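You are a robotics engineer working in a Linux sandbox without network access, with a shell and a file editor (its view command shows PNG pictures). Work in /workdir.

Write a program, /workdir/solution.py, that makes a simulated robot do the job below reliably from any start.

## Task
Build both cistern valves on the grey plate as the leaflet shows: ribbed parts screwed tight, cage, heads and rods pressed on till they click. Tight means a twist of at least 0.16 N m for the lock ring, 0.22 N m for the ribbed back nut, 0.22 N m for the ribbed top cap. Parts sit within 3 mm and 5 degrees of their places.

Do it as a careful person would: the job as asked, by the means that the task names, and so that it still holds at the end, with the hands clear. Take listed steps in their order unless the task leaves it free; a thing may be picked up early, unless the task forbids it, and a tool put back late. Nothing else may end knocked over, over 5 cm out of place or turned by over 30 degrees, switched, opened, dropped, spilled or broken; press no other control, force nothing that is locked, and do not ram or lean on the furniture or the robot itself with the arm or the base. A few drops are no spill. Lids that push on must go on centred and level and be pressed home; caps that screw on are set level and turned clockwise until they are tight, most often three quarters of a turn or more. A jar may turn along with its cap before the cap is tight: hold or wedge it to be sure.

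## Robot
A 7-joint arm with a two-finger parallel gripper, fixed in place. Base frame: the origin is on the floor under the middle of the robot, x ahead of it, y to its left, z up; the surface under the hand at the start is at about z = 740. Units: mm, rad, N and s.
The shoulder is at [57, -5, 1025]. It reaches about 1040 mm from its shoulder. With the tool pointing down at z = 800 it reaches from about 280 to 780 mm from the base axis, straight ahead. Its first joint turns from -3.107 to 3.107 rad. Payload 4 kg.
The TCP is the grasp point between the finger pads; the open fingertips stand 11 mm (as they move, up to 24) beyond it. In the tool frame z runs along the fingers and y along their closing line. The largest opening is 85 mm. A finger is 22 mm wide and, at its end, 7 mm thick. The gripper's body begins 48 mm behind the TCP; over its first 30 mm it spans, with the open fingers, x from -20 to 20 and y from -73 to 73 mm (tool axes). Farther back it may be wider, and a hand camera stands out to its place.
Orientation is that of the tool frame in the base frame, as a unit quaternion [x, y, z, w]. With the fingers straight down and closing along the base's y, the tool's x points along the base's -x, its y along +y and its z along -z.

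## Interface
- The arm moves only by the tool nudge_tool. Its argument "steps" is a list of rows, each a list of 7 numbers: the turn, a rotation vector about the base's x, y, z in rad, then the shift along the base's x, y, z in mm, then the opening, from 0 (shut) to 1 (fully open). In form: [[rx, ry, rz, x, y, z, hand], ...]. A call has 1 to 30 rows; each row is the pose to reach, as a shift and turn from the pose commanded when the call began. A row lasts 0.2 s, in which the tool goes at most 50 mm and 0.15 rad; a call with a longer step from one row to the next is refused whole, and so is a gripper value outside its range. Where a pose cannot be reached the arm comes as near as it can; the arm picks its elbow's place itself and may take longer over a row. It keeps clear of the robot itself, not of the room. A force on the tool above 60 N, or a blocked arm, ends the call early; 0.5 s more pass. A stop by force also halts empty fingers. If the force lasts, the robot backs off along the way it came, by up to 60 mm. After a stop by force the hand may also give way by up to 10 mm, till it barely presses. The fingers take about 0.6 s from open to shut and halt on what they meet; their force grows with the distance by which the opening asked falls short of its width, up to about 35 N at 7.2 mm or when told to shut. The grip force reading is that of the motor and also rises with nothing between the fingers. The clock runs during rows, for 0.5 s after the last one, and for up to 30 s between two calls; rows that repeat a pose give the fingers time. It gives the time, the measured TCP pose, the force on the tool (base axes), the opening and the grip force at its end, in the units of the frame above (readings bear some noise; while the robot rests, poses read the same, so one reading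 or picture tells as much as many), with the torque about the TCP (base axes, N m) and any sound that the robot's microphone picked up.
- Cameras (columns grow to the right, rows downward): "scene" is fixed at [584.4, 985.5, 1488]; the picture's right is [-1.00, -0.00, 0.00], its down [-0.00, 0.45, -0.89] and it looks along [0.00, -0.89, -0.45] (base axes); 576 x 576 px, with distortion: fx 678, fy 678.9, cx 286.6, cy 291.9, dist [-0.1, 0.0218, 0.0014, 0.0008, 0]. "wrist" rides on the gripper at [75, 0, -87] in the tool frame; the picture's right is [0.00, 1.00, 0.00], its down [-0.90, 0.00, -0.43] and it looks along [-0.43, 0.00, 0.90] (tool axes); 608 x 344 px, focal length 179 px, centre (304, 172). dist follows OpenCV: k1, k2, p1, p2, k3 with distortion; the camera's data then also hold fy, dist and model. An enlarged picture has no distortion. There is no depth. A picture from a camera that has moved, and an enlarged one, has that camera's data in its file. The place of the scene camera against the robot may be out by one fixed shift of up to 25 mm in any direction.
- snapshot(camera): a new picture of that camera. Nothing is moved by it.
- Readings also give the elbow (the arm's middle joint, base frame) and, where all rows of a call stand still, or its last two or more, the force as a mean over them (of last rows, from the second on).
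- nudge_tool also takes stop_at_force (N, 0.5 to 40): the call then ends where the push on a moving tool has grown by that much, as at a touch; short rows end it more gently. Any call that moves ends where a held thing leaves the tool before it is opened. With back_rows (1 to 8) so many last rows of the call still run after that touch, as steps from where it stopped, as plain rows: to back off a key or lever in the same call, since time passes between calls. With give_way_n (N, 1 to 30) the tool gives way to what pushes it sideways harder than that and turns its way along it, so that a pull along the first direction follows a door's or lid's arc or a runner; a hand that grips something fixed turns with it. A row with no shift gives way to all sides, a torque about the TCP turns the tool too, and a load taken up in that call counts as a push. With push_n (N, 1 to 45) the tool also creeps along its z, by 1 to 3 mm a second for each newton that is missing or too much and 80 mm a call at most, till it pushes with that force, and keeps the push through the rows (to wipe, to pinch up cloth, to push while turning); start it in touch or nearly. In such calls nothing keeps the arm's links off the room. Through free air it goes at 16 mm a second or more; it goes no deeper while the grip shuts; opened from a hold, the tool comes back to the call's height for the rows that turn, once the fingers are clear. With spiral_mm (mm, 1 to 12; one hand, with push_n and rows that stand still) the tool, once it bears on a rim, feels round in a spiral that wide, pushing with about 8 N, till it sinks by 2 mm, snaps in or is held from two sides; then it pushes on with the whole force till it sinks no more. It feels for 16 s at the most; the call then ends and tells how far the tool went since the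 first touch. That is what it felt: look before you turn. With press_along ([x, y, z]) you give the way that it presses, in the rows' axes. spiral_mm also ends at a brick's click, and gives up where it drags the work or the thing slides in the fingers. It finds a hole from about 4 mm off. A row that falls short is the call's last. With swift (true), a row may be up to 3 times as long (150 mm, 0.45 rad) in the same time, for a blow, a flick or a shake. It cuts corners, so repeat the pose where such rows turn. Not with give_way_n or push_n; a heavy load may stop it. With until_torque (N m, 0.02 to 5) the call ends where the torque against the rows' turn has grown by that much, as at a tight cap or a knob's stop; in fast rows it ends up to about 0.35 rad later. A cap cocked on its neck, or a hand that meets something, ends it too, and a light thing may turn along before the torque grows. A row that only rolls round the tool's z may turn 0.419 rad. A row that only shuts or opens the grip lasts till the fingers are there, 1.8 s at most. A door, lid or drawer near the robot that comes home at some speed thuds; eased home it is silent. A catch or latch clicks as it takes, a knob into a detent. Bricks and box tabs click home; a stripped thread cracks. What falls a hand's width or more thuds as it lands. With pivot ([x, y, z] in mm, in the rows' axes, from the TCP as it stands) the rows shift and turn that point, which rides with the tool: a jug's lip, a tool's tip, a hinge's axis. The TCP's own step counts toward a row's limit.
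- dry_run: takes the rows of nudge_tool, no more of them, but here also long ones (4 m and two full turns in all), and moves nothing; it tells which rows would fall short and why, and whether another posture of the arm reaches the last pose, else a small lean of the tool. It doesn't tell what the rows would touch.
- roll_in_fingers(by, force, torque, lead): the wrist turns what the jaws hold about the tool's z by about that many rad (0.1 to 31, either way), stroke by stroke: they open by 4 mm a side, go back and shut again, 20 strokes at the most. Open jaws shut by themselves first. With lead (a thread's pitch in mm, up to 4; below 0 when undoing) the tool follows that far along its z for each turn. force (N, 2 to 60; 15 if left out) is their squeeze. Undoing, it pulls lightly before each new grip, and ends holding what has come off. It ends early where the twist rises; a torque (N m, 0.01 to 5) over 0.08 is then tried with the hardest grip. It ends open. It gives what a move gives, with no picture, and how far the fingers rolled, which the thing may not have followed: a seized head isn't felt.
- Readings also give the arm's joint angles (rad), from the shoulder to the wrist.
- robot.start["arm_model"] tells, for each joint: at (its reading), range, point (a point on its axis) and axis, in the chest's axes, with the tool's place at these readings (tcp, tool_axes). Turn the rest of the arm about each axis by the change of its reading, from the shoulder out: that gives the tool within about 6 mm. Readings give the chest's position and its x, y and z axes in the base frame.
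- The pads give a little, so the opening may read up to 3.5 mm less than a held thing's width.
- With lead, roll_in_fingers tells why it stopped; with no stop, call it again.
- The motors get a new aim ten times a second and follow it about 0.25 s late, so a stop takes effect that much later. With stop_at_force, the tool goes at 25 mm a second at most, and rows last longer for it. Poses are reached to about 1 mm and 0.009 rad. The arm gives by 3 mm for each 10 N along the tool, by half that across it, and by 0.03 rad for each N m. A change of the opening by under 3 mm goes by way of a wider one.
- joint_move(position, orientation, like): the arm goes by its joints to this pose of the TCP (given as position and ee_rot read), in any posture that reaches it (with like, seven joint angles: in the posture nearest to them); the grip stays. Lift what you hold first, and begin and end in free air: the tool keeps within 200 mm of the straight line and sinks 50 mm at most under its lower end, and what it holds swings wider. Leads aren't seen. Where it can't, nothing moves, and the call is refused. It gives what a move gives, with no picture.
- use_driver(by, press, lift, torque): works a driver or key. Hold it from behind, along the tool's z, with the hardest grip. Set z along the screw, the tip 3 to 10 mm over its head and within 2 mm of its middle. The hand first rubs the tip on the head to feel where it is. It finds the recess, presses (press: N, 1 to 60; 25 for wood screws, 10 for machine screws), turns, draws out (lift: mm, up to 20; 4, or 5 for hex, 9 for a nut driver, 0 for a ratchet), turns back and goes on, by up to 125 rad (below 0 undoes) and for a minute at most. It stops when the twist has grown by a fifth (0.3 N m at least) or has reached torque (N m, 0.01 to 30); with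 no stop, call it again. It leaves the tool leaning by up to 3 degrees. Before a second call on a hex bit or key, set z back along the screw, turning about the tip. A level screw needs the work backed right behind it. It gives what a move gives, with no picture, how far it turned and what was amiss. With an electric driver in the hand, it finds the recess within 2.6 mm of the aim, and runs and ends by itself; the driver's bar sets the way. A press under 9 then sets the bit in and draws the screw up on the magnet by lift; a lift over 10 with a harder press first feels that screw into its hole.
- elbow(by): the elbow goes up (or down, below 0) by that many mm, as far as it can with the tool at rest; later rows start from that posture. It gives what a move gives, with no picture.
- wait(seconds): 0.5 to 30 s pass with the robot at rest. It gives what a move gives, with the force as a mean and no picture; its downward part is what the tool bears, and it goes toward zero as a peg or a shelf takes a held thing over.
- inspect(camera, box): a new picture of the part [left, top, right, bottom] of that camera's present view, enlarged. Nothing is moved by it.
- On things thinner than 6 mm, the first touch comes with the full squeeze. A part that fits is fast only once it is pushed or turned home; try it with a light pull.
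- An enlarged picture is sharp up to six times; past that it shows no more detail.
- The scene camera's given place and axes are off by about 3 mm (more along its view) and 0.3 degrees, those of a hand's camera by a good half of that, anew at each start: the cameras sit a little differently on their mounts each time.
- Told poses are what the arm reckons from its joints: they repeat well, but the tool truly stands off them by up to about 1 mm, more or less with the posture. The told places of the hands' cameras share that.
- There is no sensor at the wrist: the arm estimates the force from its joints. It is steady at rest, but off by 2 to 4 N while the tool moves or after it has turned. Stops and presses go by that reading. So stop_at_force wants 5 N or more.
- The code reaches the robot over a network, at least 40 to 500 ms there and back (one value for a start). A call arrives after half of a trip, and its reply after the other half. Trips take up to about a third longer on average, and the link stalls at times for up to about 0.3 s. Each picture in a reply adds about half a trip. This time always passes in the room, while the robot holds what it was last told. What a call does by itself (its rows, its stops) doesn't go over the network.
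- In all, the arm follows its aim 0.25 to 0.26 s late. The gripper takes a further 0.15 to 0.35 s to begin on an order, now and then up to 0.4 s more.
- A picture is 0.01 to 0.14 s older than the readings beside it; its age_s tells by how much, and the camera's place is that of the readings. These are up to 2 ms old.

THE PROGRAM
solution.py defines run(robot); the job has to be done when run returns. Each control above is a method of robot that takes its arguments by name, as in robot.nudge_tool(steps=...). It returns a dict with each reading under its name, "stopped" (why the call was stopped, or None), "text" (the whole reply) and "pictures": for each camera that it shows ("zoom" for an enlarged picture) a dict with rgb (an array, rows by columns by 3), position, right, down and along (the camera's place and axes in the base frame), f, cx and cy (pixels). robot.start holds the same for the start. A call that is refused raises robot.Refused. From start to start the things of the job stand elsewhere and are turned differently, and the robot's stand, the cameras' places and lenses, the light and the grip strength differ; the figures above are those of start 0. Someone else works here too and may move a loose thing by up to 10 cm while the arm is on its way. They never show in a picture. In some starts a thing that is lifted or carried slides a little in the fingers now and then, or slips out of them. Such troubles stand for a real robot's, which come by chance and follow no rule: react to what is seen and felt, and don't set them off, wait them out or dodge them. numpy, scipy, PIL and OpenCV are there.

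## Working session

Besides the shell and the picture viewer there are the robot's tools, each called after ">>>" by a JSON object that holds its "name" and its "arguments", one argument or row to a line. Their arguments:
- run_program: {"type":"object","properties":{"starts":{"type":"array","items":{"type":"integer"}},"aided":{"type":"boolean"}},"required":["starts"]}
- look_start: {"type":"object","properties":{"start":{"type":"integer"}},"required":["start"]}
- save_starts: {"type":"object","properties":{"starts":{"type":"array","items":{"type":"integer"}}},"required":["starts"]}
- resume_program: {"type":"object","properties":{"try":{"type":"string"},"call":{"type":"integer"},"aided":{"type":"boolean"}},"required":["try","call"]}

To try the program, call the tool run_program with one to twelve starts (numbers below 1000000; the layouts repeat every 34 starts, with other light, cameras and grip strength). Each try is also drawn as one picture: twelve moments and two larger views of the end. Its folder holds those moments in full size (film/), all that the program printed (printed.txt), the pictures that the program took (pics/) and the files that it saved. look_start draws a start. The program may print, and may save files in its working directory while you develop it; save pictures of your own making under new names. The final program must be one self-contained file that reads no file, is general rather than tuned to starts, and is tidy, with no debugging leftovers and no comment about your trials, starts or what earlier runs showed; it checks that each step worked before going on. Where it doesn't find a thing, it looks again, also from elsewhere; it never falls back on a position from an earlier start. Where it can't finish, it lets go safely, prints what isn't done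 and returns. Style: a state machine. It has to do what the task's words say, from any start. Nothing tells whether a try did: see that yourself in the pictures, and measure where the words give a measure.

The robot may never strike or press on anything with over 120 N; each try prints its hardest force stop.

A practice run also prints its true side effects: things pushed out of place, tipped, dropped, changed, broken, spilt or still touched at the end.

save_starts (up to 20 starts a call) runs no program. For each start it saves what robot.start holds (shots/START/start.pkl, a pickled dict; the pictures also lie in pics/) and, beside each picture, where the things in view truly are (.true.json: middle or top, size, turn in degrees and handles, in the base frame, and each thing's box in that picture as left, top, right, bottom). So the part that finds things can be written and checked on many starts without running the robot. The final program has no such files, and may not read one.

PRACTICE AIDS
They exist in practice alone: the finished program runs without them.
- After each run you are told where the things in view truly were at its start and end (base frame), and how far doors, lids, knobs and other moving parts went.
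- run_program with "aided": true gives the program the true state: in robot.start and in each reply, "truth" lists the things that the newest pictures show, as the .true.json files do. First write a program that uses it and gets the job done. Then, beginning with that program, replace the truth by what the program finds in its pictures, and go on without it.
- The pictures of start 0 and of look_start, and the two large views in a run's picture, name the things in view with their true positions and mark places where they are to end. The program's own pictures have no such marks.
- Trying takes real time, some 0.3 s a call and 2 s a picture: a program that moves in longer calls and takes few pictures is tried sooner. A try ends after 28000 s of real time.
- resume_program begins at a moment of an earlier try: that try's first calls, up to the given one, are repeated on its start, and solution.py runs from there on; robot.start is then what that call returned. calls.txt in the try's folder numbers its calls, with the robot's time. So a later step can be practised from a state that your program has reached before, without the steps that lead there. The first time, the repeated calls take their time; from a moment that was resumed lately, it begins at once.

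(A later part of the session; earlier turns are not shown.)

```bash
cd /workdir && cat src/1_model.py src/2_vision.py
```

```text
"""Builds the flush valve and the fill valve of a cistern set on their plate.

All places come from the wrist camera. Lengths are in mm, angles in rad.
"""
from dataclasses import dataclass, field
from functools import cached_property, lru_cache

import cv2
import numpy as np
from scipy import ndimage
from scipy.spatial.transform import Rotation

TABLE = 740.0
SHOULDER = np.array([60.0, 0.0, 1025.0])
UP = np.array([0.0, 0.0, 1.0])


# ---------------------------------------------------------------- geometry

def unit(v):
    return v / (np.linalg.norm(v, axis=-1, keepdims=True) + 1e-12)


def turn(vector):
    return Rotation.from_rotvec(vector).as_matrix()


def turn_vector(matrix):
    return Rotation.from_matrix(matrix).as_rotvec()


def wrap(angle):
    return (angle + np.pi) % (2 * np.pi) - np.pi


def heading(azimuth):
    return np.array([np.cos(azimuth), np.sin(azimuth), 0.0])


def azimuth_of(v):
    return np.arctan2(v[1], v[0])


def bearing(point):
    return azimuth_of(point - SHOULDER)


def apart(a, b):
    """Distance as seen from above."""
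    return np.hypot(a[0] - b[0], a[1] - b[1])


def at_height(point, height):
    """The point straight above or below, that high over the table."""
    return np.array([point[0], point[1], TABLE + height])


@dataclass
class Pose:
    p: np.ndarray
    R: np.ndarray = field(default_factory=lambda: np.eye(3))

    def __matmul__(self, other):
        return Pose(self.apply(other.p), self.R @ other.R)

    def apply(self, points):
        return points @ self.R.T + self.p

    def inverse(self):
        return Pose(-self.p @ self.R, self.R.T)

    def shifted(self, by):
        return Pose(self.p + by, self.R)

    def turned(self, vector, about):
        R = turn(vector)
        return Pose(about + R @ (self.p - about), R @ self.R)

    @property
    def lean(self):
        return np.arccos(np.clip(self.R[2, 2], -1, 1))


class Shape:
    """Turned solids, each a closed outline of (radius, height) corners."""
    CELL = 0.1

    def __init__(self, *outlines, offsets=(0, 0, 0)):
        self.solids = []
        for offset, outline in zip(offsets, outlines):
            outline = np.array(outline, float)
            cols, rows = (outline.max(0) / self.CELL).astype(int)
            cut = np.zeros((rows + 12, cols + 6), np.uint8)
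            cv2.fillPoly(cut, [np.round(outline / self.CELL + [0, 5]).astype(np.int32)], 1)
            cut = cv2.erode(cut, np.ones((5, 5), np.uint8)) > 0
            self.solids.append((np.array([offset, 0.0, 0.0]), outline, cut))
        self.corners = np.vstack(outlines)
        self.radius, self.height = self.corners.max(0)
        self.middle = UP * self.height / 2
        self.extent = np.hypot(self.radius, self.height / 2)

    def hides(self, points, eye):
        steps = np.r_[0.3:4:0.4, 4:2 * self.extent:1.5]
        rays = points[:, None] + unit(eye - points)[:, None] * steps[:, None]
        hidden = np.zeros(len(points), bool)
        for offset, _, cut in self.solids:
            r = np.hypot(rays[..., 0] - offset[0], rays[..., 1]) / self.CELL + 0.5
            z = np.clip(rays[..., 2] / self.CELL + 5.5, 0, cut.shape[0] - 1)
            hidden |= cut[z.astype(int), np.minimum(r, cut.shape[1] - 1).astype(int)].any(1)
        return hidden

    def edges(self, eye, gap):
        """Points and tangents of the rims and flanks that show from the eye."""
        points, tangents = [], []
        for offset, outline, _ in self.solids:
            far, facing = apart(eye, offset), azimuth_of(eye - offset)
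            for (r, z), (r_next, z_next) in zip(outline, np.roll(outline, -1, 0)):
                if r == 0:
                    continue
                a = facing + np.linspace(0, 2 * np.pi, 2 * int(np.pi * r / gap + 4), endpoint=False)
                points.append(offset + np.c_[r * np.cos(a), r * np.sin(a), z + 0 * a])
                tangents.append(np.c_[-np.sin(a), np.cos(a), 0 * a])
                if r_next == r and z_next > z + 2 and far > 1.2 * r:
                    line = np.arange(z + gap / 2, z_next, gap)[:, None] * UP
                    for side in (-1, 1):
                        points.append(offset + line + r * heading(facing + side * np.arccos(r / far)))
                        tangents.append(0 * line + UP)
        points, tangents = np.vstack(points), np.vstack(tangents)
        shown = ~self.hides(points, eye)
        return points[shown], tangents[shown]

    @cached_property
    def facets(self):
        a = np.linspace(0, 2 * np.pi, 17)
        facets = []
        for offset, outline, _ in self.solids:
            r, z = outline[:, :1], outline[:, 1:]
            rims = offset + np.stack([r * np.cos(a), r * np.sin(a), z + 0 * a], -1)
            above = np.roll(rims, -1, 0)
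            corners = [rims[:, :-1], rims[:, 1:], above[:, 1:], above[:, :-1]]
            facets.append(np.stack(corners, 2).reshape(-1, 4, 3))
        return np.vstack(facets)


# ---------------------------------------------------------------- the valve set

def tube(inner, outer, height):
    return [(inner, 0.5), (outer, 0.7), (outer, height - 0.7), (inner, height - 0.7)]


SEAT = Shape([(0, 12), (34, 12.3), (34, 23.3), (26, 24), (26, 31.3), (21, 32), (9, 32), (7, 32),
              (7, 84.3), (0, 85)])
STEM = Shape([(0, 12), (20, 12.3), (20, 19.3), (0, 20)],
             [(0, 20), (9, 20), (9, 111), (9, 134.3), (6, 134.3), (6, 100), (0, 100)])
ROD = Shape([(0, 0), (3.5, 1), (3.5, 44), (7, 44.2), (7, 55.4), (0, 56)])
SOCKET = [(4, 24), (7.5, 24), (7.5, 35.3), (4, 35.3)]
SOCKET_OFFSET = 13.0
VALVE_SPACING = 105.0
PLATE_HALF = (101.0, 55.0)
PLATE_HEIGHT = 12.0
RACK_HEIGHT = 22.0
LEAFLET_HEIGHT = 290.0


@dataclass(eq=False)
class Part:
    name: str
    colour: str
    shape: Shape
    valve: str
    width: float = 0        # where the fingers hold it
    tips: float = 0         # height of the fingertips over its foot
    entry: float = 0        # height of its foot over the table as it meets its guide
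    home: float = 0         # the same once it is in place
    fixing: str = "loose"   # loose, click or screw
    torque: float = 0       # N m that count as tight
    pose: Pose = None
    fitted: bool = False

    @property
    def middle(self):
        return self.pose.apply(self.shape.middle)


def valve_set():
    """The parts in the leaflet's order."""
    seal = Shape([(7.5, 0.5), (25, 0.7), (25, 3.3), (12, 4), (12, 13.3), (7.5, 13.3)])
    nut = Shape([(10.4, 0.5), (20.3, 0.7), (20.3, 2.5), (17, 3), (17, 15.2), (10.4, 15.2)])
    pipe = Shape([(12.4, 0.5), (23, 0.7), (23, 3.3), (15, 4), (15, 134.5), (12.4, 134.5)])
    strainer = Shape([(0, 0), (5.4, 0.7), (5.4, 36.3), (0, 37)])
    inlet = Shape([(0, 0), (14, 0.7), (14, 34), (18.7, 36), (18.7, 47.4), (14.2, 48.4),
                   (14.2, 39), (0, 39)])
    cage = Shape(tube(26.6, 30, 14),
                 [(15.6, 80), (30, 79.8), (30, 87.4), (20, 88.5), (20, 98), (20.9, 99.7),
                  (20.9, 110.7), (15.6, 111.4)])
    plug = Shape([(0, 0), (13.8, 0.7), (13.8, 9), (6, 10), (6, 22), (0, 23)])
    lock = Shape([(21.5, 0.5), (26, 0.7), (26, 18.4), (15.6, 18.4), (15.6, 16), (21.5, 16)])
    cap = Shape([(19.2, 0.5), (24, 0.7), (24, 16.2), (7, 16.2), (7, 14), (19.2, 14)])
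    head = Shape([(0, 0), (19.7, 0.7), (19.7, 15), (24.5, 15), (24.5, 23.2), (0, 24)],
                 SOCKET, SOCKET, offsets=(0, SOCKET_OFFSET, -SOCKET_OFFSET))
    return [
        Part("rubber washer", "black", Shape(tube(10.6, 17, 9)), "fill", 34, 2, 135, 20),
        Part("flush seal", "red", seal, "flush", 24, 5.5, 85, 32),
        Part("ribbed back nut", "white", nut, "fill", 34, 5, 135, 29, "screw", 0.22),
        Part("overflow pipe", "white", pipe, "flush", 30, 105, 85, 36),
        Part("blue float", "blue", Shape(tube(9.7, 25, 48)), "fill", 50, 32, 135, 45),
        Part("weight ring", "steel", Shape(tube(15.6, 23, 12)), "flush", 46, 2.5, 171, 40),
        Part("inlet filter", "yellow", strainer, "fill", 11, 26, 135, 111),
        Part("yellow float", "yellow", Shape(tube(15.6, 24.5, 36)), "flush", 49, 22, 171, 52),
        Part("inlet head", "white", inlet, "fill", 37, 28, 148, 117, "click"),
        Part("valve cage", "white", cage, "flush", 41, 92, 171, 24, "click"),
        Part("diaphragm plug", "red", plug, "fill", 12, 13, 166, 155),
        Part("lock ring", "blue", lock, "flush", 52, 3, 171, 120, "screw", 0.16),
        Part("ribbed top cap", "black", cap, "fill", 48, 3, 178, 152, "screw", 0.22),
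        Part("rod head", "grey", head, "flush", 49, 8, 171, 157, "click"),
        Part("green push rod", "green", ROD, "flush", 14, 38, 193, 181, "click"),
        Part("orange push rod", "orange", ROD, "flush", 14, 38, 193, 181, "click"),
    ]


# ---------------------------------------------------------------- the hand

FULL_OPENING = 85.2
PALM = 48.0
PICTURE = np.array([608, 344])
FOCAL = 179.4
CAMERA = Pose(np.array([75.5, 0.0, -87.5]),
              np.array([[0, -0.903, -0.43], [1, 0, 0], [0, -0.43, 0.903]]))


def tool_axes(azimuth, tilt=0.0):
    """The camera side faces the azimuth; with tilt the fingers lean that way too."""
    x = np.cos(tilt) * heading(azimuth) + np.sin(tilt) * UP
    z = np.sin(tilt) * heading(azimuth) - np.cos(tilt) * UP
    return np.column_stack([x, np.cross(z, x), z])


def tip_reach(opening):
    """How far the fingertips stand beyond the TCP: they swing forward as they shut."""
    return np.sqrt(57.5 ** 2 - (opening / 2 - 5.7) ** 2) - 33


def hand_boxes(opening):
    """The hand as boxes in the tool frame: low corner, high corner."""
    tip, pad = tip_reach(opening), opening / 2
    knuckle = max(pad + 32, 68)
    finger = [((-11, pad, tip - 19), (11, pad + 10, tip)),
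              ((-11, pad, tip - 36), (11, pad + 14, tip - 19)),
              ((-19, pad, tip - 55), (19, pad + 34, tip - 36)),
              ((-19, pad, -92), (19, knuckle, tip - 55))]
    other = [((lo[0], -hi[1], lo[2]), (hi[0], -lo[1], hi[2])) for lo, hi in finger]
    body = [((-19, -43, -92), (19, 43, -PALM)),
            ((-40, -40, -310), (40, 40, -92)),
            ((-57, -22, -120), (-38, 22, -80)),
            ((64, -14, -114), (98, 14, -78)),
            ((38, -47, -162), (82, 47, -134))]
    return np.array(finger + other + body, float)


@lru_cache(64)
def hand_points(opening):
    """Points on the hand's skin, closest together at the fingertips."""
    points = []
    for lo, hi in hand_boxes(opening):
        gap = 5.5 if hi[2] > -12 else 9 if hi[2] > -85 else 14
        axes = [np.linspace(a, b, int(np.ceil((b - a) / gap)) + 1) for a, b in zip(lo, hi)]
        grid = np.stack(np.meshgrid(*axes), -1).reshape(-1, 3)
        points.append(grid[(grid[:, :2] == lo[:2]).any(1) | (grid == hi).any(1)])
    return np.vstack(points)


# ---------------------------------------------------------------- things in the way

def block(centre, height, radius, half=(0.0, 0.0), yaw=0.0):
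    """Something that stands on the table: a rectangle grown by the radius."""
    return [centre[0], centre[1], TABLE + height, radius, half[0], half[1], yaw]


def gaps(blocks, points):
    """How far each point lies beside and above each block."""
    x, y, top, radius, half_x, half_y, yaw = np.array(blocks).T
    dx, dy = points[..., :1] - x, points[..., 1:2] - y
    u = abs(dx * np.cos(yaw) + dy * np.sin(yaw)) - half_x
    v = abs(dy * np.cos(yaw) - dx * np.sin(yaw)) - half_y
    beside = np.hypot(np.maximum(u, 0), np.maximum(v, 0)) + np.minimum(np.maximum(u, v), 0)
    return beside - radius, points[..., 2:] - top


def shape_blocks(shape, pose):
    """Round blocks that hold the shape."""
    if pose.lean < 0.15:
        steps = [(r, z) for r, z in shape.corners
                 if r > 0 and not any(r2 >= r and z2 > z for r2, z2 in shape.corners)]
        blocks = [block(pose.apply(z * UP), pose.p[2] + z + 0.7 - TABLE, r) for r, z in steps]
        if len(shape.solids) == 3:
            blocks.append(block(pose.p, pose.p[2] + shape.height - TABLE, 7.5,
                                (SOCKET_OFFSET, 0), azimuth_of(pose.R[:, 0])))
        return blocks
    line = pose.apply(np.linspace(0, shape.height, int(shape.height / 12) + 2)[:, None] * UP)
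    return [block(p, p[2] - TABLE + shape.radius * np.sin(pose.lean), shape.radius) for p in line]


# ---------------------------------------------------------------- pictures

TABLE_COLOUR = np.array([0.331, 0.42, 0.368], np.float32)
HUES = {"red": (0, 14), "orange": (26, 10), "yellow": (48, 11), "green": (138, 20), "blue": (218, 20)}


def ramp(x, zero, one):
    return np.clip((x - zero) / (one - zero), 0, 1)


def table_colour(rgb):
    """The table's colour in a wide picture, where it is the greenest large area."""
    pixels = cv2.blur(rgb, (5, 5))[::3, ::3].reshape(-1, 3).astype(np.float32)
    pixels = pixels[pixels.min(1) > 30]
    tint = np.log(pixels[:, 1:2] / pixels[:, [0, 2]])
    chosen = tint.sum(1) > np.percentile(tint.sum(1), 88)
    for _ in range(4):
        chosen = np.linalg.norm(tint - np.median(tint[chosen], 0), axis=1) < 0.08
    return np.median(pixels[chosen], 0)


class View:
    """A picture of the wrist camera, with the hand's state as it was taken."""

    def __init__(self, picture, tool, opening, table, mount):
        self.rgb, self.f = picture["rgb"], picture["f"]
        self.centre = np.array([picture["cx"], picture["cy"]]) - 0.5
        self.size = np.array(self.rgb.shape[1::-1])
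        axes = np.column_stack([picture[key] for key in ("right", "down", "along")])
        self.told = Pose(np.array(picture["position"], float), turn(turn_vector(axes)))
        self.tool, self.opening, self.table = tool, opening, table
        self.remount(mount)

    def remount(self, mount):
        """Corrects the told camera by the mount's error: a shift and a turn in its own axes."""
        self.camera = self.told @ Pose(mount[:3], turn(mount[3:]))
        self.eye = self.camera.p

    def project(self, points):
        v = (points - self.eye) @ self.camera.R
        return v[..., :2] / np.maximum(v[..., 2:], 1) * self.f + self.centre

    def ray(self, pixel):
        return unit(self.camera.R @ np.r_[(pixel - self.centre) / self.f, 1])

    def sample(self, image, points):
        pixels = self.project(points).astype(np.float32)
        values = cv2.remap(image, pixels.reshape(len(points), -1, 2), None, cv2.INTER_LINEAR)
        return values.reshape(points.shape[:-1])

    def scale(self, point):
        """Pixels to the mm at that point."""
        return self.f / max((point - self.eye) @ self.camera.R[:, 2], 20)

    @cached_property
    def open(self):
        """1 where the hand doesn't block the view."""
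        mask = np.ones(self.size[::-1], np.float32)
        for box in hand_boxes(self.opening)[:9]:
            corners = np.stack(np.meshgrid(*(box + [[-0.7], [0.7]]).T), -1).reshape(-1, 3)
            pixels = np.clip(self.project(self.tool.apply(corners)), -2e4, 2e4)
            cv2.fillConvexPoly(mask, cv2.convexHull(pixels.astype(np.int32)), 0)
        return mask

    @cached_property
    def colours(self):
        """For each colour, how much each pixel has it, from 0 to 1."""
        rgb = cv2.GaussianBlur(self.rgb.astype(np.float32) + 1, (0, 0), 0.8) * (TABLE_COLOUR / self.table)
        hue, saturation, value = cv2.split(cv2.cvtColor(rgb, cv2.COLOR_RGB2HSV))
        red, green, blue = cv2.split(np.log(rgb))
        greenish = ramp(green - 0.6 * red - 0.4 * blue, 0.07, 0.12) * ramp(abs(hue - 140), 70, 55)
        table = greenish * ramp(saturation, 0.5, 0.4) * self.open
        value = value / (np.median(value[table > 0.5]) if table.mean() > 0.05 else TABLE_COLOUR[1])
        plain = (1 - greenish) * ramp(saturation, 0.35, 0.25)
        vivid = ramp(saturation, 0.36, 0.5) * ramp(value, 0.2, 0.35)
        colours = {name: vivid * ramp(abs((hue - mid + 180) % 360 - 180), half + 4, half - 1)
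                   for name, (mid, half) in HUES.items()}
        colours["wood"] = ramp(abs(hue - 30), 16, 12) * ramp(saturation, 0.25, 0.35)
        colours["orange"] *= ramp(saturation, 0.55, 0.72)
        colours["table"] = table * ramp(value, 0.15, 0.25)
        colours["black"] = plain * ramp(value, 0.7, 0.55)
        colours["white"] = plain * ramp(value, 0.55, 1.15)
        colours["steel"] = plain * ramp(value, 0.4, 0.65)
        colours["grey"] = np.maximum(colours["steel"], colours["green"] + colours["orange"])
        return {name: mask * self.open for name, mask in colours.items()}

    @cached_property
    def gradient(self):
        image = cv2.GaussianBlur(np.sqrt(self.rgb.astype(np.float32) + 8), (0, 0), 0.9)
        gx, gy = cv2.Scharr(image, -1, 1, 0) / 32, cv2.Scharr(image, -1, 0, 1) / 32
        grain = float(np.median(np.linalg.norm(gx, axis=2))) + 0.01
        return gx / grain, gy / grain

    def probe(self, shape, pose, reach):
        """Looks across the shape's edges for edges in the picture, that many mm either way.

        Gives the points, the pixels that each moves across its edge per mm of shift,
        and the offsets and strengths of what was found.
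        """
        scale = self.scale(pose.apply(shape.middle))
        points, tangents = shape.edges(pose.inverse().apply(self.eye), max(1.0, 2.5 / scale))
        points, tangents = pose.apply(points), tangents @ pose.R.T
        shown = self.sample(self.open, points) > 0.99
        if shown.sum() < 12:
            return None
        points, tangents = points[shown], tangents[shown]
        pixels = self.project(points)
        along = unit(self.project(points + 0.1 * tangents) - pixels)
        across = np.c_[-along[:, 1], along[:, 0]]
        span = int(reach * scale) + 3
        steps = np.arange(-span, span + 1)
        lines = (pixels[:, None] + across[:, None] * steps[:, None]).astype(np.float32)
        gx, gy, free = (cv2.remap(g, lines, None, cv2.INTER_LINEAR) for g in (*self.gradient, self.open))
        normal, skew = (np.linalg.norm(gx * d[:, :1, None] + gy * d[:, 1:, None], axis=2)
                        for d in (across, along))
        a, b, c = normal[:, :-2], normal[:, 1:-1], normal[:, 2:]
        peaks = np.maximum(b - 2 * skew[:, 1:-1] - 1, 0) * ((b > a) & (b >= c)) * free[:, 1:-1]
        offsets = steps[1:-1] + np.clip((a - c) / np.minimum(2 * (a + c - 2 * b), -1e-6), -0.5, 0.5)
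        slope = np.stack([((self.project(points + 0.01 * e) - pixels) * across).sum(1) * 100
                          for e in np.eye(3)], 1)
        return points, slope, offsets, peaks / (peaks + 3)

    def silhouette(self, shape, pose):
        mask = np.zeros(self.size[::-1], np.uint8)
        for facet in np.clip(16 * self.project(pose.apply(shape.facets)), -3e5, 3e5).astype(np.int32):
            cv2.fillConvexPoly(mask, facet, 1, cv2.LINE_8, 4)
        return mask


# ---------------------------------------------------------------- fitting shapes

def settle(probes, blurs, stiffness, rest=0.0):
    """The change of parameters that lays the probed edges on those of the pictures.

    A probe is (pixels per parameter, offsets, strengths, pixels per mm). Edges attract
    over each of the blurs (mm) in turn; the stiffness draws the parameters to rest.
    """
    x = np.zeros(len(stiffness))
    for blur in np.repeat(blurs, 4):
        matrix, vector = np.diag(stiffness), stiffness * rest
        for slope, offsets, strengths, scale in probes:
            miss = (offsets - (slope @ x)[:, None]) / max(blur * scale, 0.8)
            weights = strengths * np.exp(-0.5 * miss ** 2)
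            matrix = matrix + (slope.T * weights.sum(1)) @ slope
            vector = vector + slope.T @ (weights * offsets).sum(1)
        x = np.linalg.solve(matrix, vector)
    return x


SLIDE = np.eye(6)[:2]
SHIFT = np.eye(6)[:3]
FREE = np.eye(6)


def fit_shape(views, shape, pose, freedom=SLIDE, reaches=(5, 2.5, 1)):
    """Moves the pose onto the pictures' edges; freedom lists the allowed shifts and turns."""
    for reach in reaches:
        middle, probes = pose.apply(shape.middle), []
        for view in views:
            if found := view.probe(shape, pose, reach):
                points, slope, offsets, strengths = found
                slope = np.c_[slope, np.cross(points - middle, slope) / shape.extent] @ freedom.T
                probes.append((slope, offsets, strengths, view.scale(middle)))
        step = settle(probes, [reach / 2, reach / 4], np.full(len(freedom), 0.5)) @ freedom
        pose = pose.turned(step[3:] / shape.extent, middle).shifted(step[:3])
    return pose


def edge_support(view, shape, pose, blur=0.3):
    """The share of the shape's edges that the picture bears out."""
    found = view.probe(shape, pose, 2 * blur)
    if found is None:
        return 0.0
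    miss = found[2] / max(blur * view.scale(pose.p), 1.0)
    return float((found[3] * np.exp(-0.5 * miss ** 2)).max(1).mean())


def likeness(views, part, pose):
    """How well the pictures show that part there, by colour and by edges: 0 to about 1."""
    scores = []
    for view in views:
        if view.sample(view.open, pose.apply(part.shape.facets)).mean() < 0.6:
            continue
        inside = view.silhouette(part.shape, pose)
        band = 2 * int(3 * view.scale(pose.p) + 1) + 1
        around = cv2.dilate(inside, np.ones((band, band), np.uint8)) - inside
        colour = view.colours[part.colour]
        within, outside = (cv2.mean(colour, m)[0] / (cv2.mean(view.open, m)[0] + 1e-3)
                           for m in (inside, around))
        scores.append(np.sqrt(max(within - 0.7 * outside, 0) * edge_support(view, part.shape, pose)))
    return float(np.sum(scores) / (len(scores) + 0.1))


# ---------------------------------------------------------------- the table from above

class Plan:
    """A grid over the reachable part of the table, filled in from several views."""
    CELL = 3.0

    def __init__(self, views):
        self.views = views
        x, y = np.meshgrid(np.arange(-330, 1200, self.CELL), np.arange(-1140, 1140, self.CELL))
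        self.points = np.stack([x, y, TABLE + 0 * x], -1)
        bare = np.max([view.sample(view.colours["table"], self.points) for view in views], 0) > 0.6
        labels, _ = ndimage.label(ndimage.binary_opening(bare, iterations=2))
        sizes = np.bincount(labels.ravel(), minlength=2)
        bare = (labels > 0) & (sizes[labels] > 0.1 * sizes[1:].max())
        top = np.zeros(x.shape, np.uint8)
        if bare.any():
            cv2.fillConvexPoly(top, cv2.convexHull(cv2.findNonZero(bare.astype(np.uint8))), 1)
        left, low, width, depth = cv2.boundingRect(top)
        window = np.s_[max(low - 8, 0):low + depth + 8, max(left - 8, 0):left + width + 8]
        self.points, self.bare, self.top = self.points[window], bare[window], top[window] > 0

    def depth(self, mask):
        """How far inside the mask each cell lies; below 0 outside."""
        inside, outside = (cv2.distanceTransform(m.astype(np.uint8), cv2.DIST_L2, 5) for m in (mask, ~mask))
        return np.clip(inside - outside, -300, 300) * self.CELL

    def lookup(self, grid, points):
        cells = np.round((points[..., :2] - self.points[0, 0, :2]) / self.CELL).astype(int)
        return grid[np.clip(cells[..., 1], 0, grid.shape[0] - 1), np.clip(cells[..., 0], 0, grid.shape[1] - 1)]

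    def share(self, colour, height):
        """The share of the views that show this colour at this height."""
        total, count = 0, 0.15
        for view in self.views:
            pixels = view.project(self.points + height * UP).astype(np.float32)
            total = total + cv2.remap(view.colours[colour], pixels, None, cv2.INTER_LINEAR)
            count = count + cv2.remap(view.open, pixels, None, cv2.INTER_LINEAR)
        return total / count

    def spots(self, part, allowed, count):
        """The places whose colour best suits the part standing there."""
        corners, tall = part.shape.corners, part.shape.height > 30
        reach = np.hypot(*np.mgrid[-16:17, -16:17]) * self.CELL
        bore = 0 if tall else corners[:, 0].min()
        score = 0
        for height in np.linspace(0.25, 0.95, 2 + tall) * part.shape.height:
            off = abs(corners[:, 1] - height)
            radius = corners[off <= off.min() + 3, 0].max()
            body = (reach <= radius) & (reach >= bore)
            halo = (reach > radius + 4) & (reach < radius + 14) | (reach < bore - 4)
            kernel = body / body.sum() - 0.9 * halo / halo.sum()
            score = score + cv2.filter2D(self.share(part.colour, height) ** 2, -1, kernel)
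        score = score * allowed
        peaks = np.argwhere((score == ndimage.maximum_filter(score, 11)) & (score > 0.02))
        peaks = peaks[np.argsort(-score[tuple(peaks.T)])][:count]
        return self.points[tuple(peaks.T)]

    def candidates(self, part, allowed):
        """(likeness, pose) for the places where the part may stand."""
        for spot in self.spots(part, allowed, 4 if part.colour in HUES else 10):
            pose = fit_shape(self.views, part.shape, Pose(spot), reaches=(9, 4))
            pose = face_sockets(self.views, part, pose)
            yield likeness(self.views, part, pose), pose

    def plate(self):
        """The plate's pose, with its x from the flush valve to the fill valve."""
        covered = (self.top & ~self.bare) * self.share("steel", 8).astype(np.float32)
        cells = np.dstack(np.meshgrid(*[np.arange(-46, 47) * self.CELL] * 2))
        best, found = 0.45, None
        for angle in np.arange(0, np.pi, 0.035):
            out = (abs(cells @ turn(angle * UP)[:2, :2]) - PLATE_HALF).max(2)
            body, halo = out < 0, (out > 3) & (out < 15)
            score = (cv2.filter2D(covered, -1, body / body.sum())
                     * cv2.filter2D(self.bare.astype(np.float32), -1, halo / halo.sum()))
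            if score.max() > best:
                best, found = score.max(), (self.points.reshape(-1, 3)[score.argmax()], angle)
        if found is None:
            return None
        middle, angle = found
        seat, ends = Part("seat", "white", SEAT, "flush"), []
        for way in (angle, angle + np.pi):
            pose = fit_shape(self.views, SEAT, Pose(middle - VALVE_SPACING / 2 * heading(way)), reaches=(12, 8, 4))
            ends.append((likeness(self.views, seat, pose), way))
        return Pose(middle, turn(max(ends)[1] * UP))

    def rack(self):
        """The wooden rack as a block, if it is in view."""
        wood = ndimage.binary_opening((self.share("wood", RACK_HEIGHT) > 0.55) & self.top, np.ones((5, 5)))
        labels, count = ndimage.label(wood)
        if count:
            largest = labels == 1 + np.bincount(labels.ravel())[1:].argmax()
            (x, y), (length, width), angle = cv2.minAreaRect(self.points[largest][:, :2].astype(np.float32))
            if length * width > 3000:
                return block((x, y), RACK_HEIGHT, 2, (length / 2, width / 2), np.radians(angle))
        return None


def face_sockets(views, part, pose):
    """Turns the rod head about its axis so that its x points to the orange socket."""
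    if part.name != "rod head":
        return pose
    angles = np.arange(0, 2 * np.pi, 0.05)
    spread = np.array([5.5 * heading(a) + z * UP for a in np.arange(8) * np.pi / 4 for z in (30, 35)])
    ways = SOCKET_OFFSET * np.array([heading(a) for a in angles])[:, None]
    score = sum(view.sample(view.colours[colour], pose.apply(side * ways + spread)).sum(1)
                for view in views for colour, side in (("orange", 1), ("green", -1)))
    score = ndimage.gaussian_filter1d(score, 2, mode="wrap")
    return Pose(pose.p, pose.R @ turn(angles[score.argmax()] * UP))


def calibrate(sightings, places):
    """Finds the camera mount's error and the true places of the fixed shapes together.

    A sighting is (view, shape, index into places).
    """
    mount, places = np.zeros(6), np.array(places)
    stiffness = np.r_[[8.0] * 3, [4e6] * 3, [0.1] * (2 * len(places))]
    for reach in (8, 6, 4, 3, 2, 1, 1):
        probes = []
        for view, shape, index in sightings:
            view.remount(mount)
            if found := view.probe(shape, Pose(places[index]), reach):
                points, slope, offsets, strengths = found
                full = np.zeros((len(points), len(stiffness)))
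                full[:, :3] = -slope @ view.camera.R
                full[:, 3:6] = -np.cross(points - view.eye, slope) @ view.camera.R
                full[:, 6 + 2 * index:8 + 2 * index] = slope[:, :2]
                probes.append((full, offsets, strengths, view.scale(places[index] + shape.middle)))
        step = settle(probes, [reach / 2, reach / 4], stiffness, np.r_[-mount, np.zeros(2 * len(places))])
        mount += step[:6]
        places[:, :2] += step[6:].reshape(-1, 2)
    return mount, places
```

```bash
cd /workdir && cat src/3_arm.py src/4_job.py dev/shim.py
```

```text
# ---------------------------------------------------------------- the arm

UPPER_ARM, FOREARM, HAND_LENGTH = 420.8, 314.3, 309.5
ACROSS = np.array([0.0, 1.0, 0.0])


class Trouble(Exception):
    """A step that did not work."""


def posture(pose):
    """The joint angles that reach the pose with the elbow up."""
    wrist = pose.p - HAND_LENGTH * pose.R[:, 2] - SHOULDER
    bend = np.arccos(np.clip((wrist @ wrist - UPPER_ARM ** 2 - FOREARM ** 2) / (2 * UPPER_ARM * FOREARM), -1, 1))
    lean = (np.arctan2(np.hypot(*wrist[:2]), wrist[2])
            - np.arctan2(FOREARM * np.sin(bend), UPPER_ARM + FOREARM * np.cos(bend)))
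    m = tool_axes(azimuth_of(wrist), np.pi - lean - bend).T @ pose.R
    return np.array([azimuth_of(wrist), lean, 0.0, bend, -np.arctan2(-m[1, 2], -m[0, 2]),
                     np.arccos(np.clip(m[2, 2], -1, 1)), -np.arctan2(-m[2, 1], m[2, 0])])


def tool_at(joints):
    pose = Pose(SHOULDER)
    signs = (1, 1, -1, 1, -1, 1, -1)
    lengths = (0, UPPER_ARM, 0, FOREARM, 0, HAND_LENGTH, 0)
    for i, (angle, sign, length) in enumerate(zip(joints, signs, lengths)):
        R = pose.R @ turn(sign * angle * (ACROSS if i % 2 else UP))
        pose = Pose(pose.p + length * R[:, 2], R)
    return Pose(pose.p, pose.R @ turn(np.pi * UP))


def strain(pose):
    """0 for a pose that is easy to reach, rising toward the joints' ends; inf beyond them."""
    q = posture(pose)
    room = np.array([q[3] - 0.25, 2.45 - q[3], 2.3 - abs(q[4]), q[5] - 0.1, 1.97 - q[5], 2.9 - abs(q[6])])
    return np.inf if room.min() < 0 else float((np.maximum(1 - room / 0.4, 0) ** 2).sum())


def between(a, b, share):
    return Pose(a.p + share * (b.p - a.p), turn(share * turn_vector(b.R @ a.R.T)) @ a.R)


class Arm:
    """The robot's calls, in terms of poses. Keeps the commanded pose as its aim."""

    def __init__(self, robot):
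        self.robot = robot
        self.mount = np.zeros(6)
        self.table = table_colour(robot.snapshot(camera="wrist")["pictures"]["wrist"]["rgb"])
        self.read(robot.wait(seconds=0.5))
        self.aim, self.order = self.pose, min(self.opening, FULL_OPENING)

    def read(self, reply):
        self.reply = reply
        self.pose = Pose(np.array(reply["position"], float), Rotation.from_quat(reply["ee_rot"]).as_matrix())
        self.joints = np.array(reply["joint angles"], float)
        self.opening = reply["grip_width"]
        self.force = np.array(reply.get("mean force", reply["force"]), float)
        self.torque = np.array(reply["ft_torque"], float)
        return reply

    def jump(self, pose):
        """Goes by the joints, which also puts the elbow back up."""
        self.read(self.robot.joint_move(position=pose.p.tolist(), like=posture(pose).tolist(),
                                        orientation=Rotation.from_matrix(pose.R).as_quat().tolist()))
        return self.arrive(pose)

    def arrive(self, pose):
        there = (not self.reply["stopped"] and np.linalg.norm(pose.p - self.pose.p) < 15
                 and np.linalg.norm(turn_vector(pose.R @ self.pose.R.T)) < 0.08)
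        self.aim = pose if there else self.pose
        return there

    def follow(self, poses, **options):
        """One row for each pose. False if the arm was stopped on the way."""
        for first in range(0, len(poses), 30):
            batch = poses[first:first + 30]
            rows = [[*turn_vector(pose.R @ self.aim.R.T).tolist(), *(pose.p - self.aim.p).tolist(),
                     float(self.order / FULL_OPENING)] for pose in batch]
            self.read(self.robot.nudge_tool(steps=rows, **options))
            if not self.arrive(batch[-1]):
                return False
        return True

    def move(self, pose, step=30.0, **options):
        """Goes straight to the pose, by that many mm a row."""
        rows = int(max(np.linalg.norm(pose.p - self.aim.p) / step,
                       np.linalg.norm(turn_vector(pose.R @ self.aim.R.T)) / 0.13)) + 1
        return self.follow([between(self.aim, pose, (i + 1) / rows) for i in range(rows)] + [pose], **options)

    def rise(self, by, **options):
        return self.move(self.aim.shifted(by * UP), **options)

    def grip(self, opening):
        self.order = float(np.clip(opening, 0, FULL_OPENING))
        self.follow([self.aim])

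    def press(self, force, rows, **options):
        """Pushes straight down with that force."""
        self.follow([self.aim] * rows, push_n=force, press_along=[0, 0, -1], **options)
        self.aim = self.pose

    def picture(self, box):
        zoom = self.robot.inspect(camera="wrist", box=[int(v) for v in box])["pictures"]["zoom"]
        return View(zoom, self.pose, self.opening, self.table, self.mount)

    def look_at(self, points, margin):
        """An enlarged picture that takes in the points and a margin round them."""
        v = (self.pose @ CAMERA).inverse().apply(points.reshape(-1, 3))
        depth = np.maximum(v[:, 2:], 20)
        low, high = ((v[:, :2] - margin) / depth).min(0), ((v[:, :2] + margin) / depth).max(0)
        half = PICTURE / 2 * np.clip((FOCAL * (high - low) / PICTURE).max(), 1 / 5, 1)
        centre = np.clip(PICTURE / 2 + FOCAL * (low + high) / 2, half, PICTURE - half)
        return self.picture([*(centre - half), *(centre + half)])


# ---------------------------------------------------------------- the bench

WIDE_BOX = (114, 0, 494, 215)


class Bench:
    """What is known of the things on the table."""

    def __init__(self):
        self.parts = valve_set()
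        self.plan = self.plate = self.rack = self.leaflets = None
        self.axis = {}

    def __getitem__(self, name):
        return next(part for part in self.parts if part.name == name)

    def take_in(self, plan):
        """Finds the plate, the rack and the leaflets on the plan."""
        self.plan = plan
        self.plate = self.plate or plan.plate()
        if self.plate is None:
            return
        for valve, side in (("flush", -1), ("fill", 1)):
            self.axis.setdefault(valve, self.plate.apply(side * VALVE_SPACING / 2 * heading(0)))
        self.rack = plan.rack()
        fixed = gaps(self.furniture(), plan.points)[0].min(-1)
        covered = plan.top & ~plan.bare & (fixed > 12)
        leaflets = covered & (plan.depth(plan.depth(covered) > 42) > -75)
        self.leaflets = -plan.depth(leaflets)
        self.free = (fixed > 3) & (plan.depth(covered) < 42) & (plan.depth(plan.top) > -6)

    def furniture(self):
        plate = block(self.plate.p, PLATE_HEIGHT, 1, PLATE_HALF, azimuth_of(self.plate.R[:, 0]))
        return [plate] + [self.rack] * (self.rack is not None)

    def find_standing(self):
        """Gives each loose part the best of the places that no better match has taken."""
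        loose = [part for part in self.parts if not part.fitted]
        offers = [(score, part, pose) for part in loose for score, pose in self.plan.candidates(part, self.free)]
        found = {}
        for score, part, pose in sorted(offers, key=lambda offer: -offer[0]):
            taken = any(apart(pose.p, other_pose.p) < part.shape.radius + other.shape.radius - 4
                        for other, other_pose in found.items())
            if score > 0.28 and part not in found and not taken:
                found[part] = pose
                log("found", part.name, pose.p, score)
        for part in loose:
            part.pose = found.get(part)

    def blocks(self, without=()):
        blocks = self.furniture()
        blocks += shape_blocks(SEAT, Pose(self.axis["flush"])) + shape_blocks(STEM, Pose(self.axis["fill"]))
        for part in self.parts:
            if part.pose is not None and part not in without:
                blocks += shape_blocks(part.shape, part.pose)
        return np.array(blocks)

    def clearance(self, points, blocks):
        """The least distance from the points to anything but the table."""
        middle = (points.min(0) + points.max(0)) / 2
        near = gaps(blocks, middle)[0] < np.hypot(*np.ptp(points, axis=0)[:2]) / 2 + 30
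        near &= blocks[:, 2] > points[:, 2].min() - 30
        height = points[:, 2] - TABLE
        leaflets = np.maximum(self.plan.lookup(self.leaflets, points) + 0.2 * np.minimum(height, 150),
                              height - LEAFLET_HEIGHT)
        least = min(30.0, leaflets.min())
        if near.any():
            beside, above = gaps(blocks[near], points[points[:, 2] < blocks[near, 2].max() + 30])
            least = min(least, np.maximum(beside, above).min())
        return least


def hold(width, tips, azimuth, tilt=0.0):
    """The tool's pose for a hold on something upright whose foot is at the origin."""
    R = tool_axes(azimuth, tilt)
    pinch = np.array([-min(6.0, 20 * np.sin(tilt)), 0, tip_reach(width) - 4])
    lowest = np.array([-11.0, 0, tip_reach(width)])
    return Pose(np.r_[-(R @ pinch)[:2], tips - (R @ lowest)[2]], R)


# ---------------------------------------------------------------- the job

class Job:
    def __init__(self, robot):
        self.arm = Arm(robot)
        self.bench = Bench()
        self.part = None
        self.held = None

    def body(self):
        """Points on the hand and on what it holds, in the tool frame."""
        points = hand_points(round(self.arm.opening))
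        if self.held is None:
            return points
        return np.vstack([points, self.held.apply(self.part.shape.facets[:, 0])])

    def travel(self, goal):
        """Goes up, across by the joints as low as is clear, and down to the goal."""
        arm, body = self.arm, self.body()
        blocks = self.bench.blocks([self.part] if self.held else [])
        for level in np.arange(min(arm.aim.p[2], goal.p[2]), TABLE + 460, 20):
            first, last = (pose.shifted(max(level - pose.p[2], 0) * UP) for pose in (arm.aim, goal))
            first, last = within_reach(first), within_reach(last)
            a, b = posture(first), posture(last)
            room = [self.bench.clearance(tool_at(a + share * (b - a)).apply(body), blocks)
                    for share in np.linspace(0, 1, 25)]
            if min(room) >= 18:
                break
        log("travel level", level - TABLE, min(room))
        if np.linalg.norm(first.p - arm.aim.p) > 1:
            arm.move(first)
        arm.jump(last)
        if np.linalg.norm(last.p - goal.p) > 0.01:
            arm.move(goal, 20)

    def survey(self):
        arm, views = self.arm, []

        def look(azimuth, reach, tilt):
            arm.jump(Pose(at_height(SHOULDER + reach * heading(azimuth), 360), tool_axes(azimuth, tilt)))
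            views.append(arm.picture(WIDE_BOX))

        start = bearing(arm.pose.p)
        for way in (1, -1):
            azimuths = []
            for azimuth in start + way * np.arange(0.19, 2, 0.38):
                look(azimuth, 560, 0.28)
                azimuths.append(azimuth)
                ahead = np.array([at_height(SHOULDER + r * heading(azimuth + way * 0.42), 0)
                                  for r in range(560, 800, 10)])
                if views[-1].sample(views[-1].colours["table"], ahead).mean() < 0.15:
                    break
            for azimuth in azimuths[::-1]:
                look(azimuth, 400, 0.03)
        self.bench.take_in(Plan(views))
        self.bench.find_standing()

    def calibrate(self):
        arm, bench, sightings = self.arm, self.bench, []
        arm.grip(FULL_OPENING)
        turns = [-2.3, -0.8, 0.8, 2.3]
        for index, (valve, shape) in enumerate((("flush", SEAT), ("fill", STEM))):
            foot = bench.axis[valve]
            for angle, height in zip(turns, (180, 250, 180, 250) if index == 0 else (175,) * 4):
                self.travel(Pose(at_height(foot, height), tool_axes(bearing(foot) + angle)))
                sightings.append((arm.look_at(foot + shape.facets, 10), shape, index))
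            turns.reverse()
        arm.mount, (flush, fill) = calibrate(sightings, [bench.axis["flush"], bench.axis["fill"]])
        log("cal", arm.mount[:3], np.degrees(arm.mount[3:]), flush, fill, apart(flush, fill), bench.axis,
            [round(edge_support(v, s, Pose((flush, fill)[i])), 2) for v, s, i in sightings])
        for v, s, i in sightings: show(v, s, Pose((flush, fill)[i]), f"cal{id(v)%1000}", ("seat", "stem")[i])
        bench.axis = {"flush": flush, "fill": fill}
        bench.plate = Pose((flush + fill) / 2, turn(azimuth_of(fill - flush) * UP))

    def plan_grasp(self):
        part = self.part
        blocks, best = self.bench.blocks([part]), (np.inf, None, None, None)
        for tilt in np.arange(0, 0.75, 0.1):
            for angle in np.arange(-2.8, 2.81, 0.14):
                pose = hold(part.width, part.tips, bearing(part.pose.p) + angle, tilt).shifted(part.pose.p)
                cost = 4 * strain(pose) + strain(pose.shifted(90 * UP)) + 0.3 * abs(angle) + 10 * tilt + 2 * (tilt > 0)
                for spare in (16, 9):
                    if cost < best[0]:
                        room = self.bench.clearance(pose.apply(hand_points(round(part.width + spare))), blocks)
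                        total = cost + 0.1 * max(15 - room, 0) ** 2 + 0.2 * (16 - spare)
                        if total < best[0]:
                            best = (total, pose, part.width + spare, (angle, tilt, room))
        log("grasp", best[0], best[2:])
        return best[1:3]

    def pick(self):
        arm, part = self.arm, self.part
        pose, opening = self.plan_grasp()
        self.travel(pose.shifted((part.shape.height - part.tips + 45) * UP))
        arm.grip(opening)
        view = arm.look_at(part.pose.apply(part.shape.facets), 12)
        seen = face_sockets([view], part, fit_shape([view], part.shape, part.pose, reaches=(8, 4, 2, 1)))
        log("locate", seen.p, seen.p - part.pose.p, likeness([view], part, seen))
        show(view, part.shape, seen, "locate")
        pose, part.pose = pose.shifted(seen.p - part.pose.p), seen
        arm.move(pose.shifted((part.shape.height - part.tips + 8) * UP), 15)
        arm.move(pose, 5, stop_at_force=8)
        arm.grip(0)
        self.held = arm.pose.inverse() @ part.pose
        arm.rise(25, step=10)

    def target(self):
        part, bench = self.part, self.bench
        if part.shape is ROD:
            side = 1 if part.colour == "orange" else -1
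            return at_height(bench["rod head"].pose.apply(np.array([side * SOCKET_OFFSET, 0, 36])), 0)
        return bench.axis[part.valve]

    def carry(self):
        arm, part, bench = self.arm, self.part, self.bench
        foot = self.target()
        blocks, best = bench.blocks([p for p in bench.parts if p is part]), (np.inf, None)
        yaws = [azimuth_of(bench.plate.R[:, 0])] if part.name == "rod head" else np.arange(0, 2 * np.pi, 0.14)
        for yaw in yaws:
            high = Pose(at_height(foot, part.entry + 25), turn(yaw * UP)) @ self.held.inverse()
            low = high.shifted((self.lowest() - part.entry - 25) * UP)
            room = bench.clearance(low.apply(hand_points(round(part.width + 12))), blocks)
            cost = 4 * strain(low) + strain(high) + 0.3 * abs(posture(high)[6]) + 0.1 * max(15 - room, 0) ** 2
            if cost < best[0] or best[1] is None:
                best = (cost, high, room)
        log("place", best[0], best[2])
        self.travel(best[1])
        guess = arm.pose @ self.held
        view = arm.look_at(guess.apply(part.shape.facets), 8)
        seen = fit_shape([view], part.shape, guess)
        free = fit_shape([view], part.shape, seen, FREE, (3, 2, 1))
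        log("held", (seen.p - guess.p) @ arm.pose.R, likeness([view], part, seen), "free",
            (free.p - guess.p) @ arm.pose.R, np.degrees(turn_vector(free.R @ guess.R.T) @ arm.pose.R),
            likeness([view], part, free))
        show(view, part.shape, seen, "held")
        self.held = arm.pose.inverse() @ seen
        arm.move(Pose(at_height(foot, part.entry + 8), arm.aim.R @ self.held.R) @ self.held.inverse(), 8)

    def lowest(self):
        """How low the held part's foot can go before its guide nears the palm."""
        part = self.part
        return max(part.home, part.entry + 5 - PALM - self.held.p[2])

    def foot(self):
        return (self.arm.pose @ self.held).p[2] - TABLE

    def insert(self):
        arm, part = self.arm, self.part
        low = self.lowest() - (12 if self.lowest() == part.home else 0)
        arm.rise(low - self.foot(), step=3, stop_at_force=7)
        log("insert foot", self.foot(), "entry", part.entry, "home", part.home)

    def release(self):
        arm, part = self.arm, self.part
        part.pose, self.held = arm.pose @ self.held, None
        part.pose.p[2] = TABLE + part.home
        arm.grip(part.width + 12)
        arm.rise(max(TABLE + part.entry + 60 - arm.aim.p[2], 70), step=15)
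        part.fitted = True
        view = arm.look_at(part.pose.apply(part.shape.facets), 20)
        show(view, part.shape, part.pose, "placed")


def within_reach(pose):
    """The pose, drawn toward the robot as far as is needed to reach it."""
    for _ in range(40):
        if posture(pose)[3] > 0.25:
            break
        pose = pose.shifted(-4 * heading(bearing(pose.p)))
    return pose


# ======== DEV SHIM
import pickle, time, os, sys, traceback
np.set_printoptions(suppress=True, precision=2, linewidth=250)
_log=open('log.txt','w'); _n=[0]; _truth={}; _t0=time.time()
def log(*a):
    print(_n[0],*[('%.2f'%x if isinstance(x,float) else x) for x in a],file=_log,flush=True)
def show(view,shape,pose,tag):
    im=cv2.resize(view.rgb,None,fx=1.5,fy=1.5,interpolation=cv2.INTER_CUBIC)
    P=pose.apply(shape.edges(pose.inverse().apply(view.eye),3)[0])
    for u in (view.project(P)+.5)*1.5-.5: cv2.circle(im,tuple(np.round(np.clip(u,-9999,9999)*16).astype(int).tolist()),10,(255,0,255),-1,cv2.LINE_AA,4)
    cv2.putText(im,f'{_n[0]} {tag}',(200,16),0,.55,(255,255,0))
    cv2.imwrite(f'v{_n[0]:04d}_{tag}.jpg',im[:,190:-190,::-1])
_known=('stopped','text','time_s','position','ee_rot','force','ft_torque','grip_width','grasp_force','joint angles','elbow','chest position','chest axes','pictures','truth','mean force',"joints allow a turn about the tool's z of",'taken','stops so far')
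class Spy:
    def __init__(s,r): s.r=r; s.start=r.start; s.Refused=r.Refused
    def __getattr__(s,name):
        f=getattr(s.r,name)
        def g(**kw):
            try: r=f(**kw)
            except Exception as e:
                log('  !REFUSED',name,e); raise
            _n[0]+=1
            for t in r.get('truth') or []: _truth[t['name']]=t
            o={k:v for k,v in kw.items() if k not in('steps','position','orientation','like','camera','press_along')}
            if 'steps' in kw: o['n']=len(kw['steps']); o['last']=np.round(kw['steps'][-1],2).tolist()
            if 'position' in r: log('  >',name[:5],o,r['position'],'F',r.get('mean force',r['force']),'T',r['ft_torque'],'w',r['grip_width'],'q3,6,7',[round(r['joint angles'][i],2) for i in (2,5,6)],'t',r['time_s'],r['stopped'] or '',{k:v for k,v in r.items() if k not in _known and not k.startswith('stopped in')} or '')
            return r
        return g
def tru(name):
    t=_truth.get(name); return t and (t['centre'],'foot',t['foot_top_z'][0]-740,'yaw',t['yaw'],'tilt',t['tilt'],{k:v for k,v in t.items() if k not in('name','centre','size','yaw','tilt','foot_top_z','box')})
def dump(view,name,pose,tag):
    t=_truth.get(name)
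    pic=dict(rgb=view.rgb,f=view.f,cx=view.centre[0]+.5,cy=view.centre[1]+.5,position=view.told.p,right=view.told.R[:,0],down=view.told.R[:,1],along=view.told.R[:,2])
    with open('views.pkl','ab') as f: pickle.dump(dict(n=_n[0],pic=pic,tool=(view.tool.p,view.tool.R),opening=view.opening,table=view.table,name=name,pose=None if pose is None else (pose.p,pose.R),tag=tag,truth=dict(_truth)),f)
def save_state(j):
    b=j.bench; pl=b.plan
    P=lambda x: None if x is None else (x.p,x.R)
    st=dict(n=_n[0],parts=[(P(p.pose),p.fitted) for p in b.parts],plate=P(b.plate),rack=b.rack,leaflets=b.leaflets,free=b.free,axis=b.axis,
            plan=(pl.points,pl.bare,pl.top),mount=j.arm.mount,table=j.arm.table,aim=P(j.arm.aim),order=j.arm.order)
    import gzip
    with gzip.open(f'state{_n[0]:04d}.gz','wb') as f: pickle.dump(st,f)
def load_state(j,blob):
    import gzip,base64
    st=pickle.loads(gzip.decompress(base64.b64decode(blob))); b=j.bench
    P=lambda x: None if x is None else Pose(*x)
    for p,(pose,fitted) in zip(b.parts,st['parts']): p.pose,p.fitted=P(pose),fitted
    b.plate,b.rack,b.leaflets,b.free,b.axis=P(st['plate']),st['rack'],st['leaflets'],st['free'],st['axis']
    b.plan=Plan.__new__(Plan); b.plan.points,b.plan.bare,b.plan.top=st['plan']; b.plan.views=[]
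    j.arm.mount,j.arm.table,j.arm.aim,j.arm.order=st['mount'],st['table'],P(st['aim']),st['order']
    _n[0]+=st['n']
_show=show
def show(view,shape,pose,tag,name=None):
    _show(view,shape,pose,tag); dump(view,name or _cur[0],pose,tag)
_cur=[None]
```

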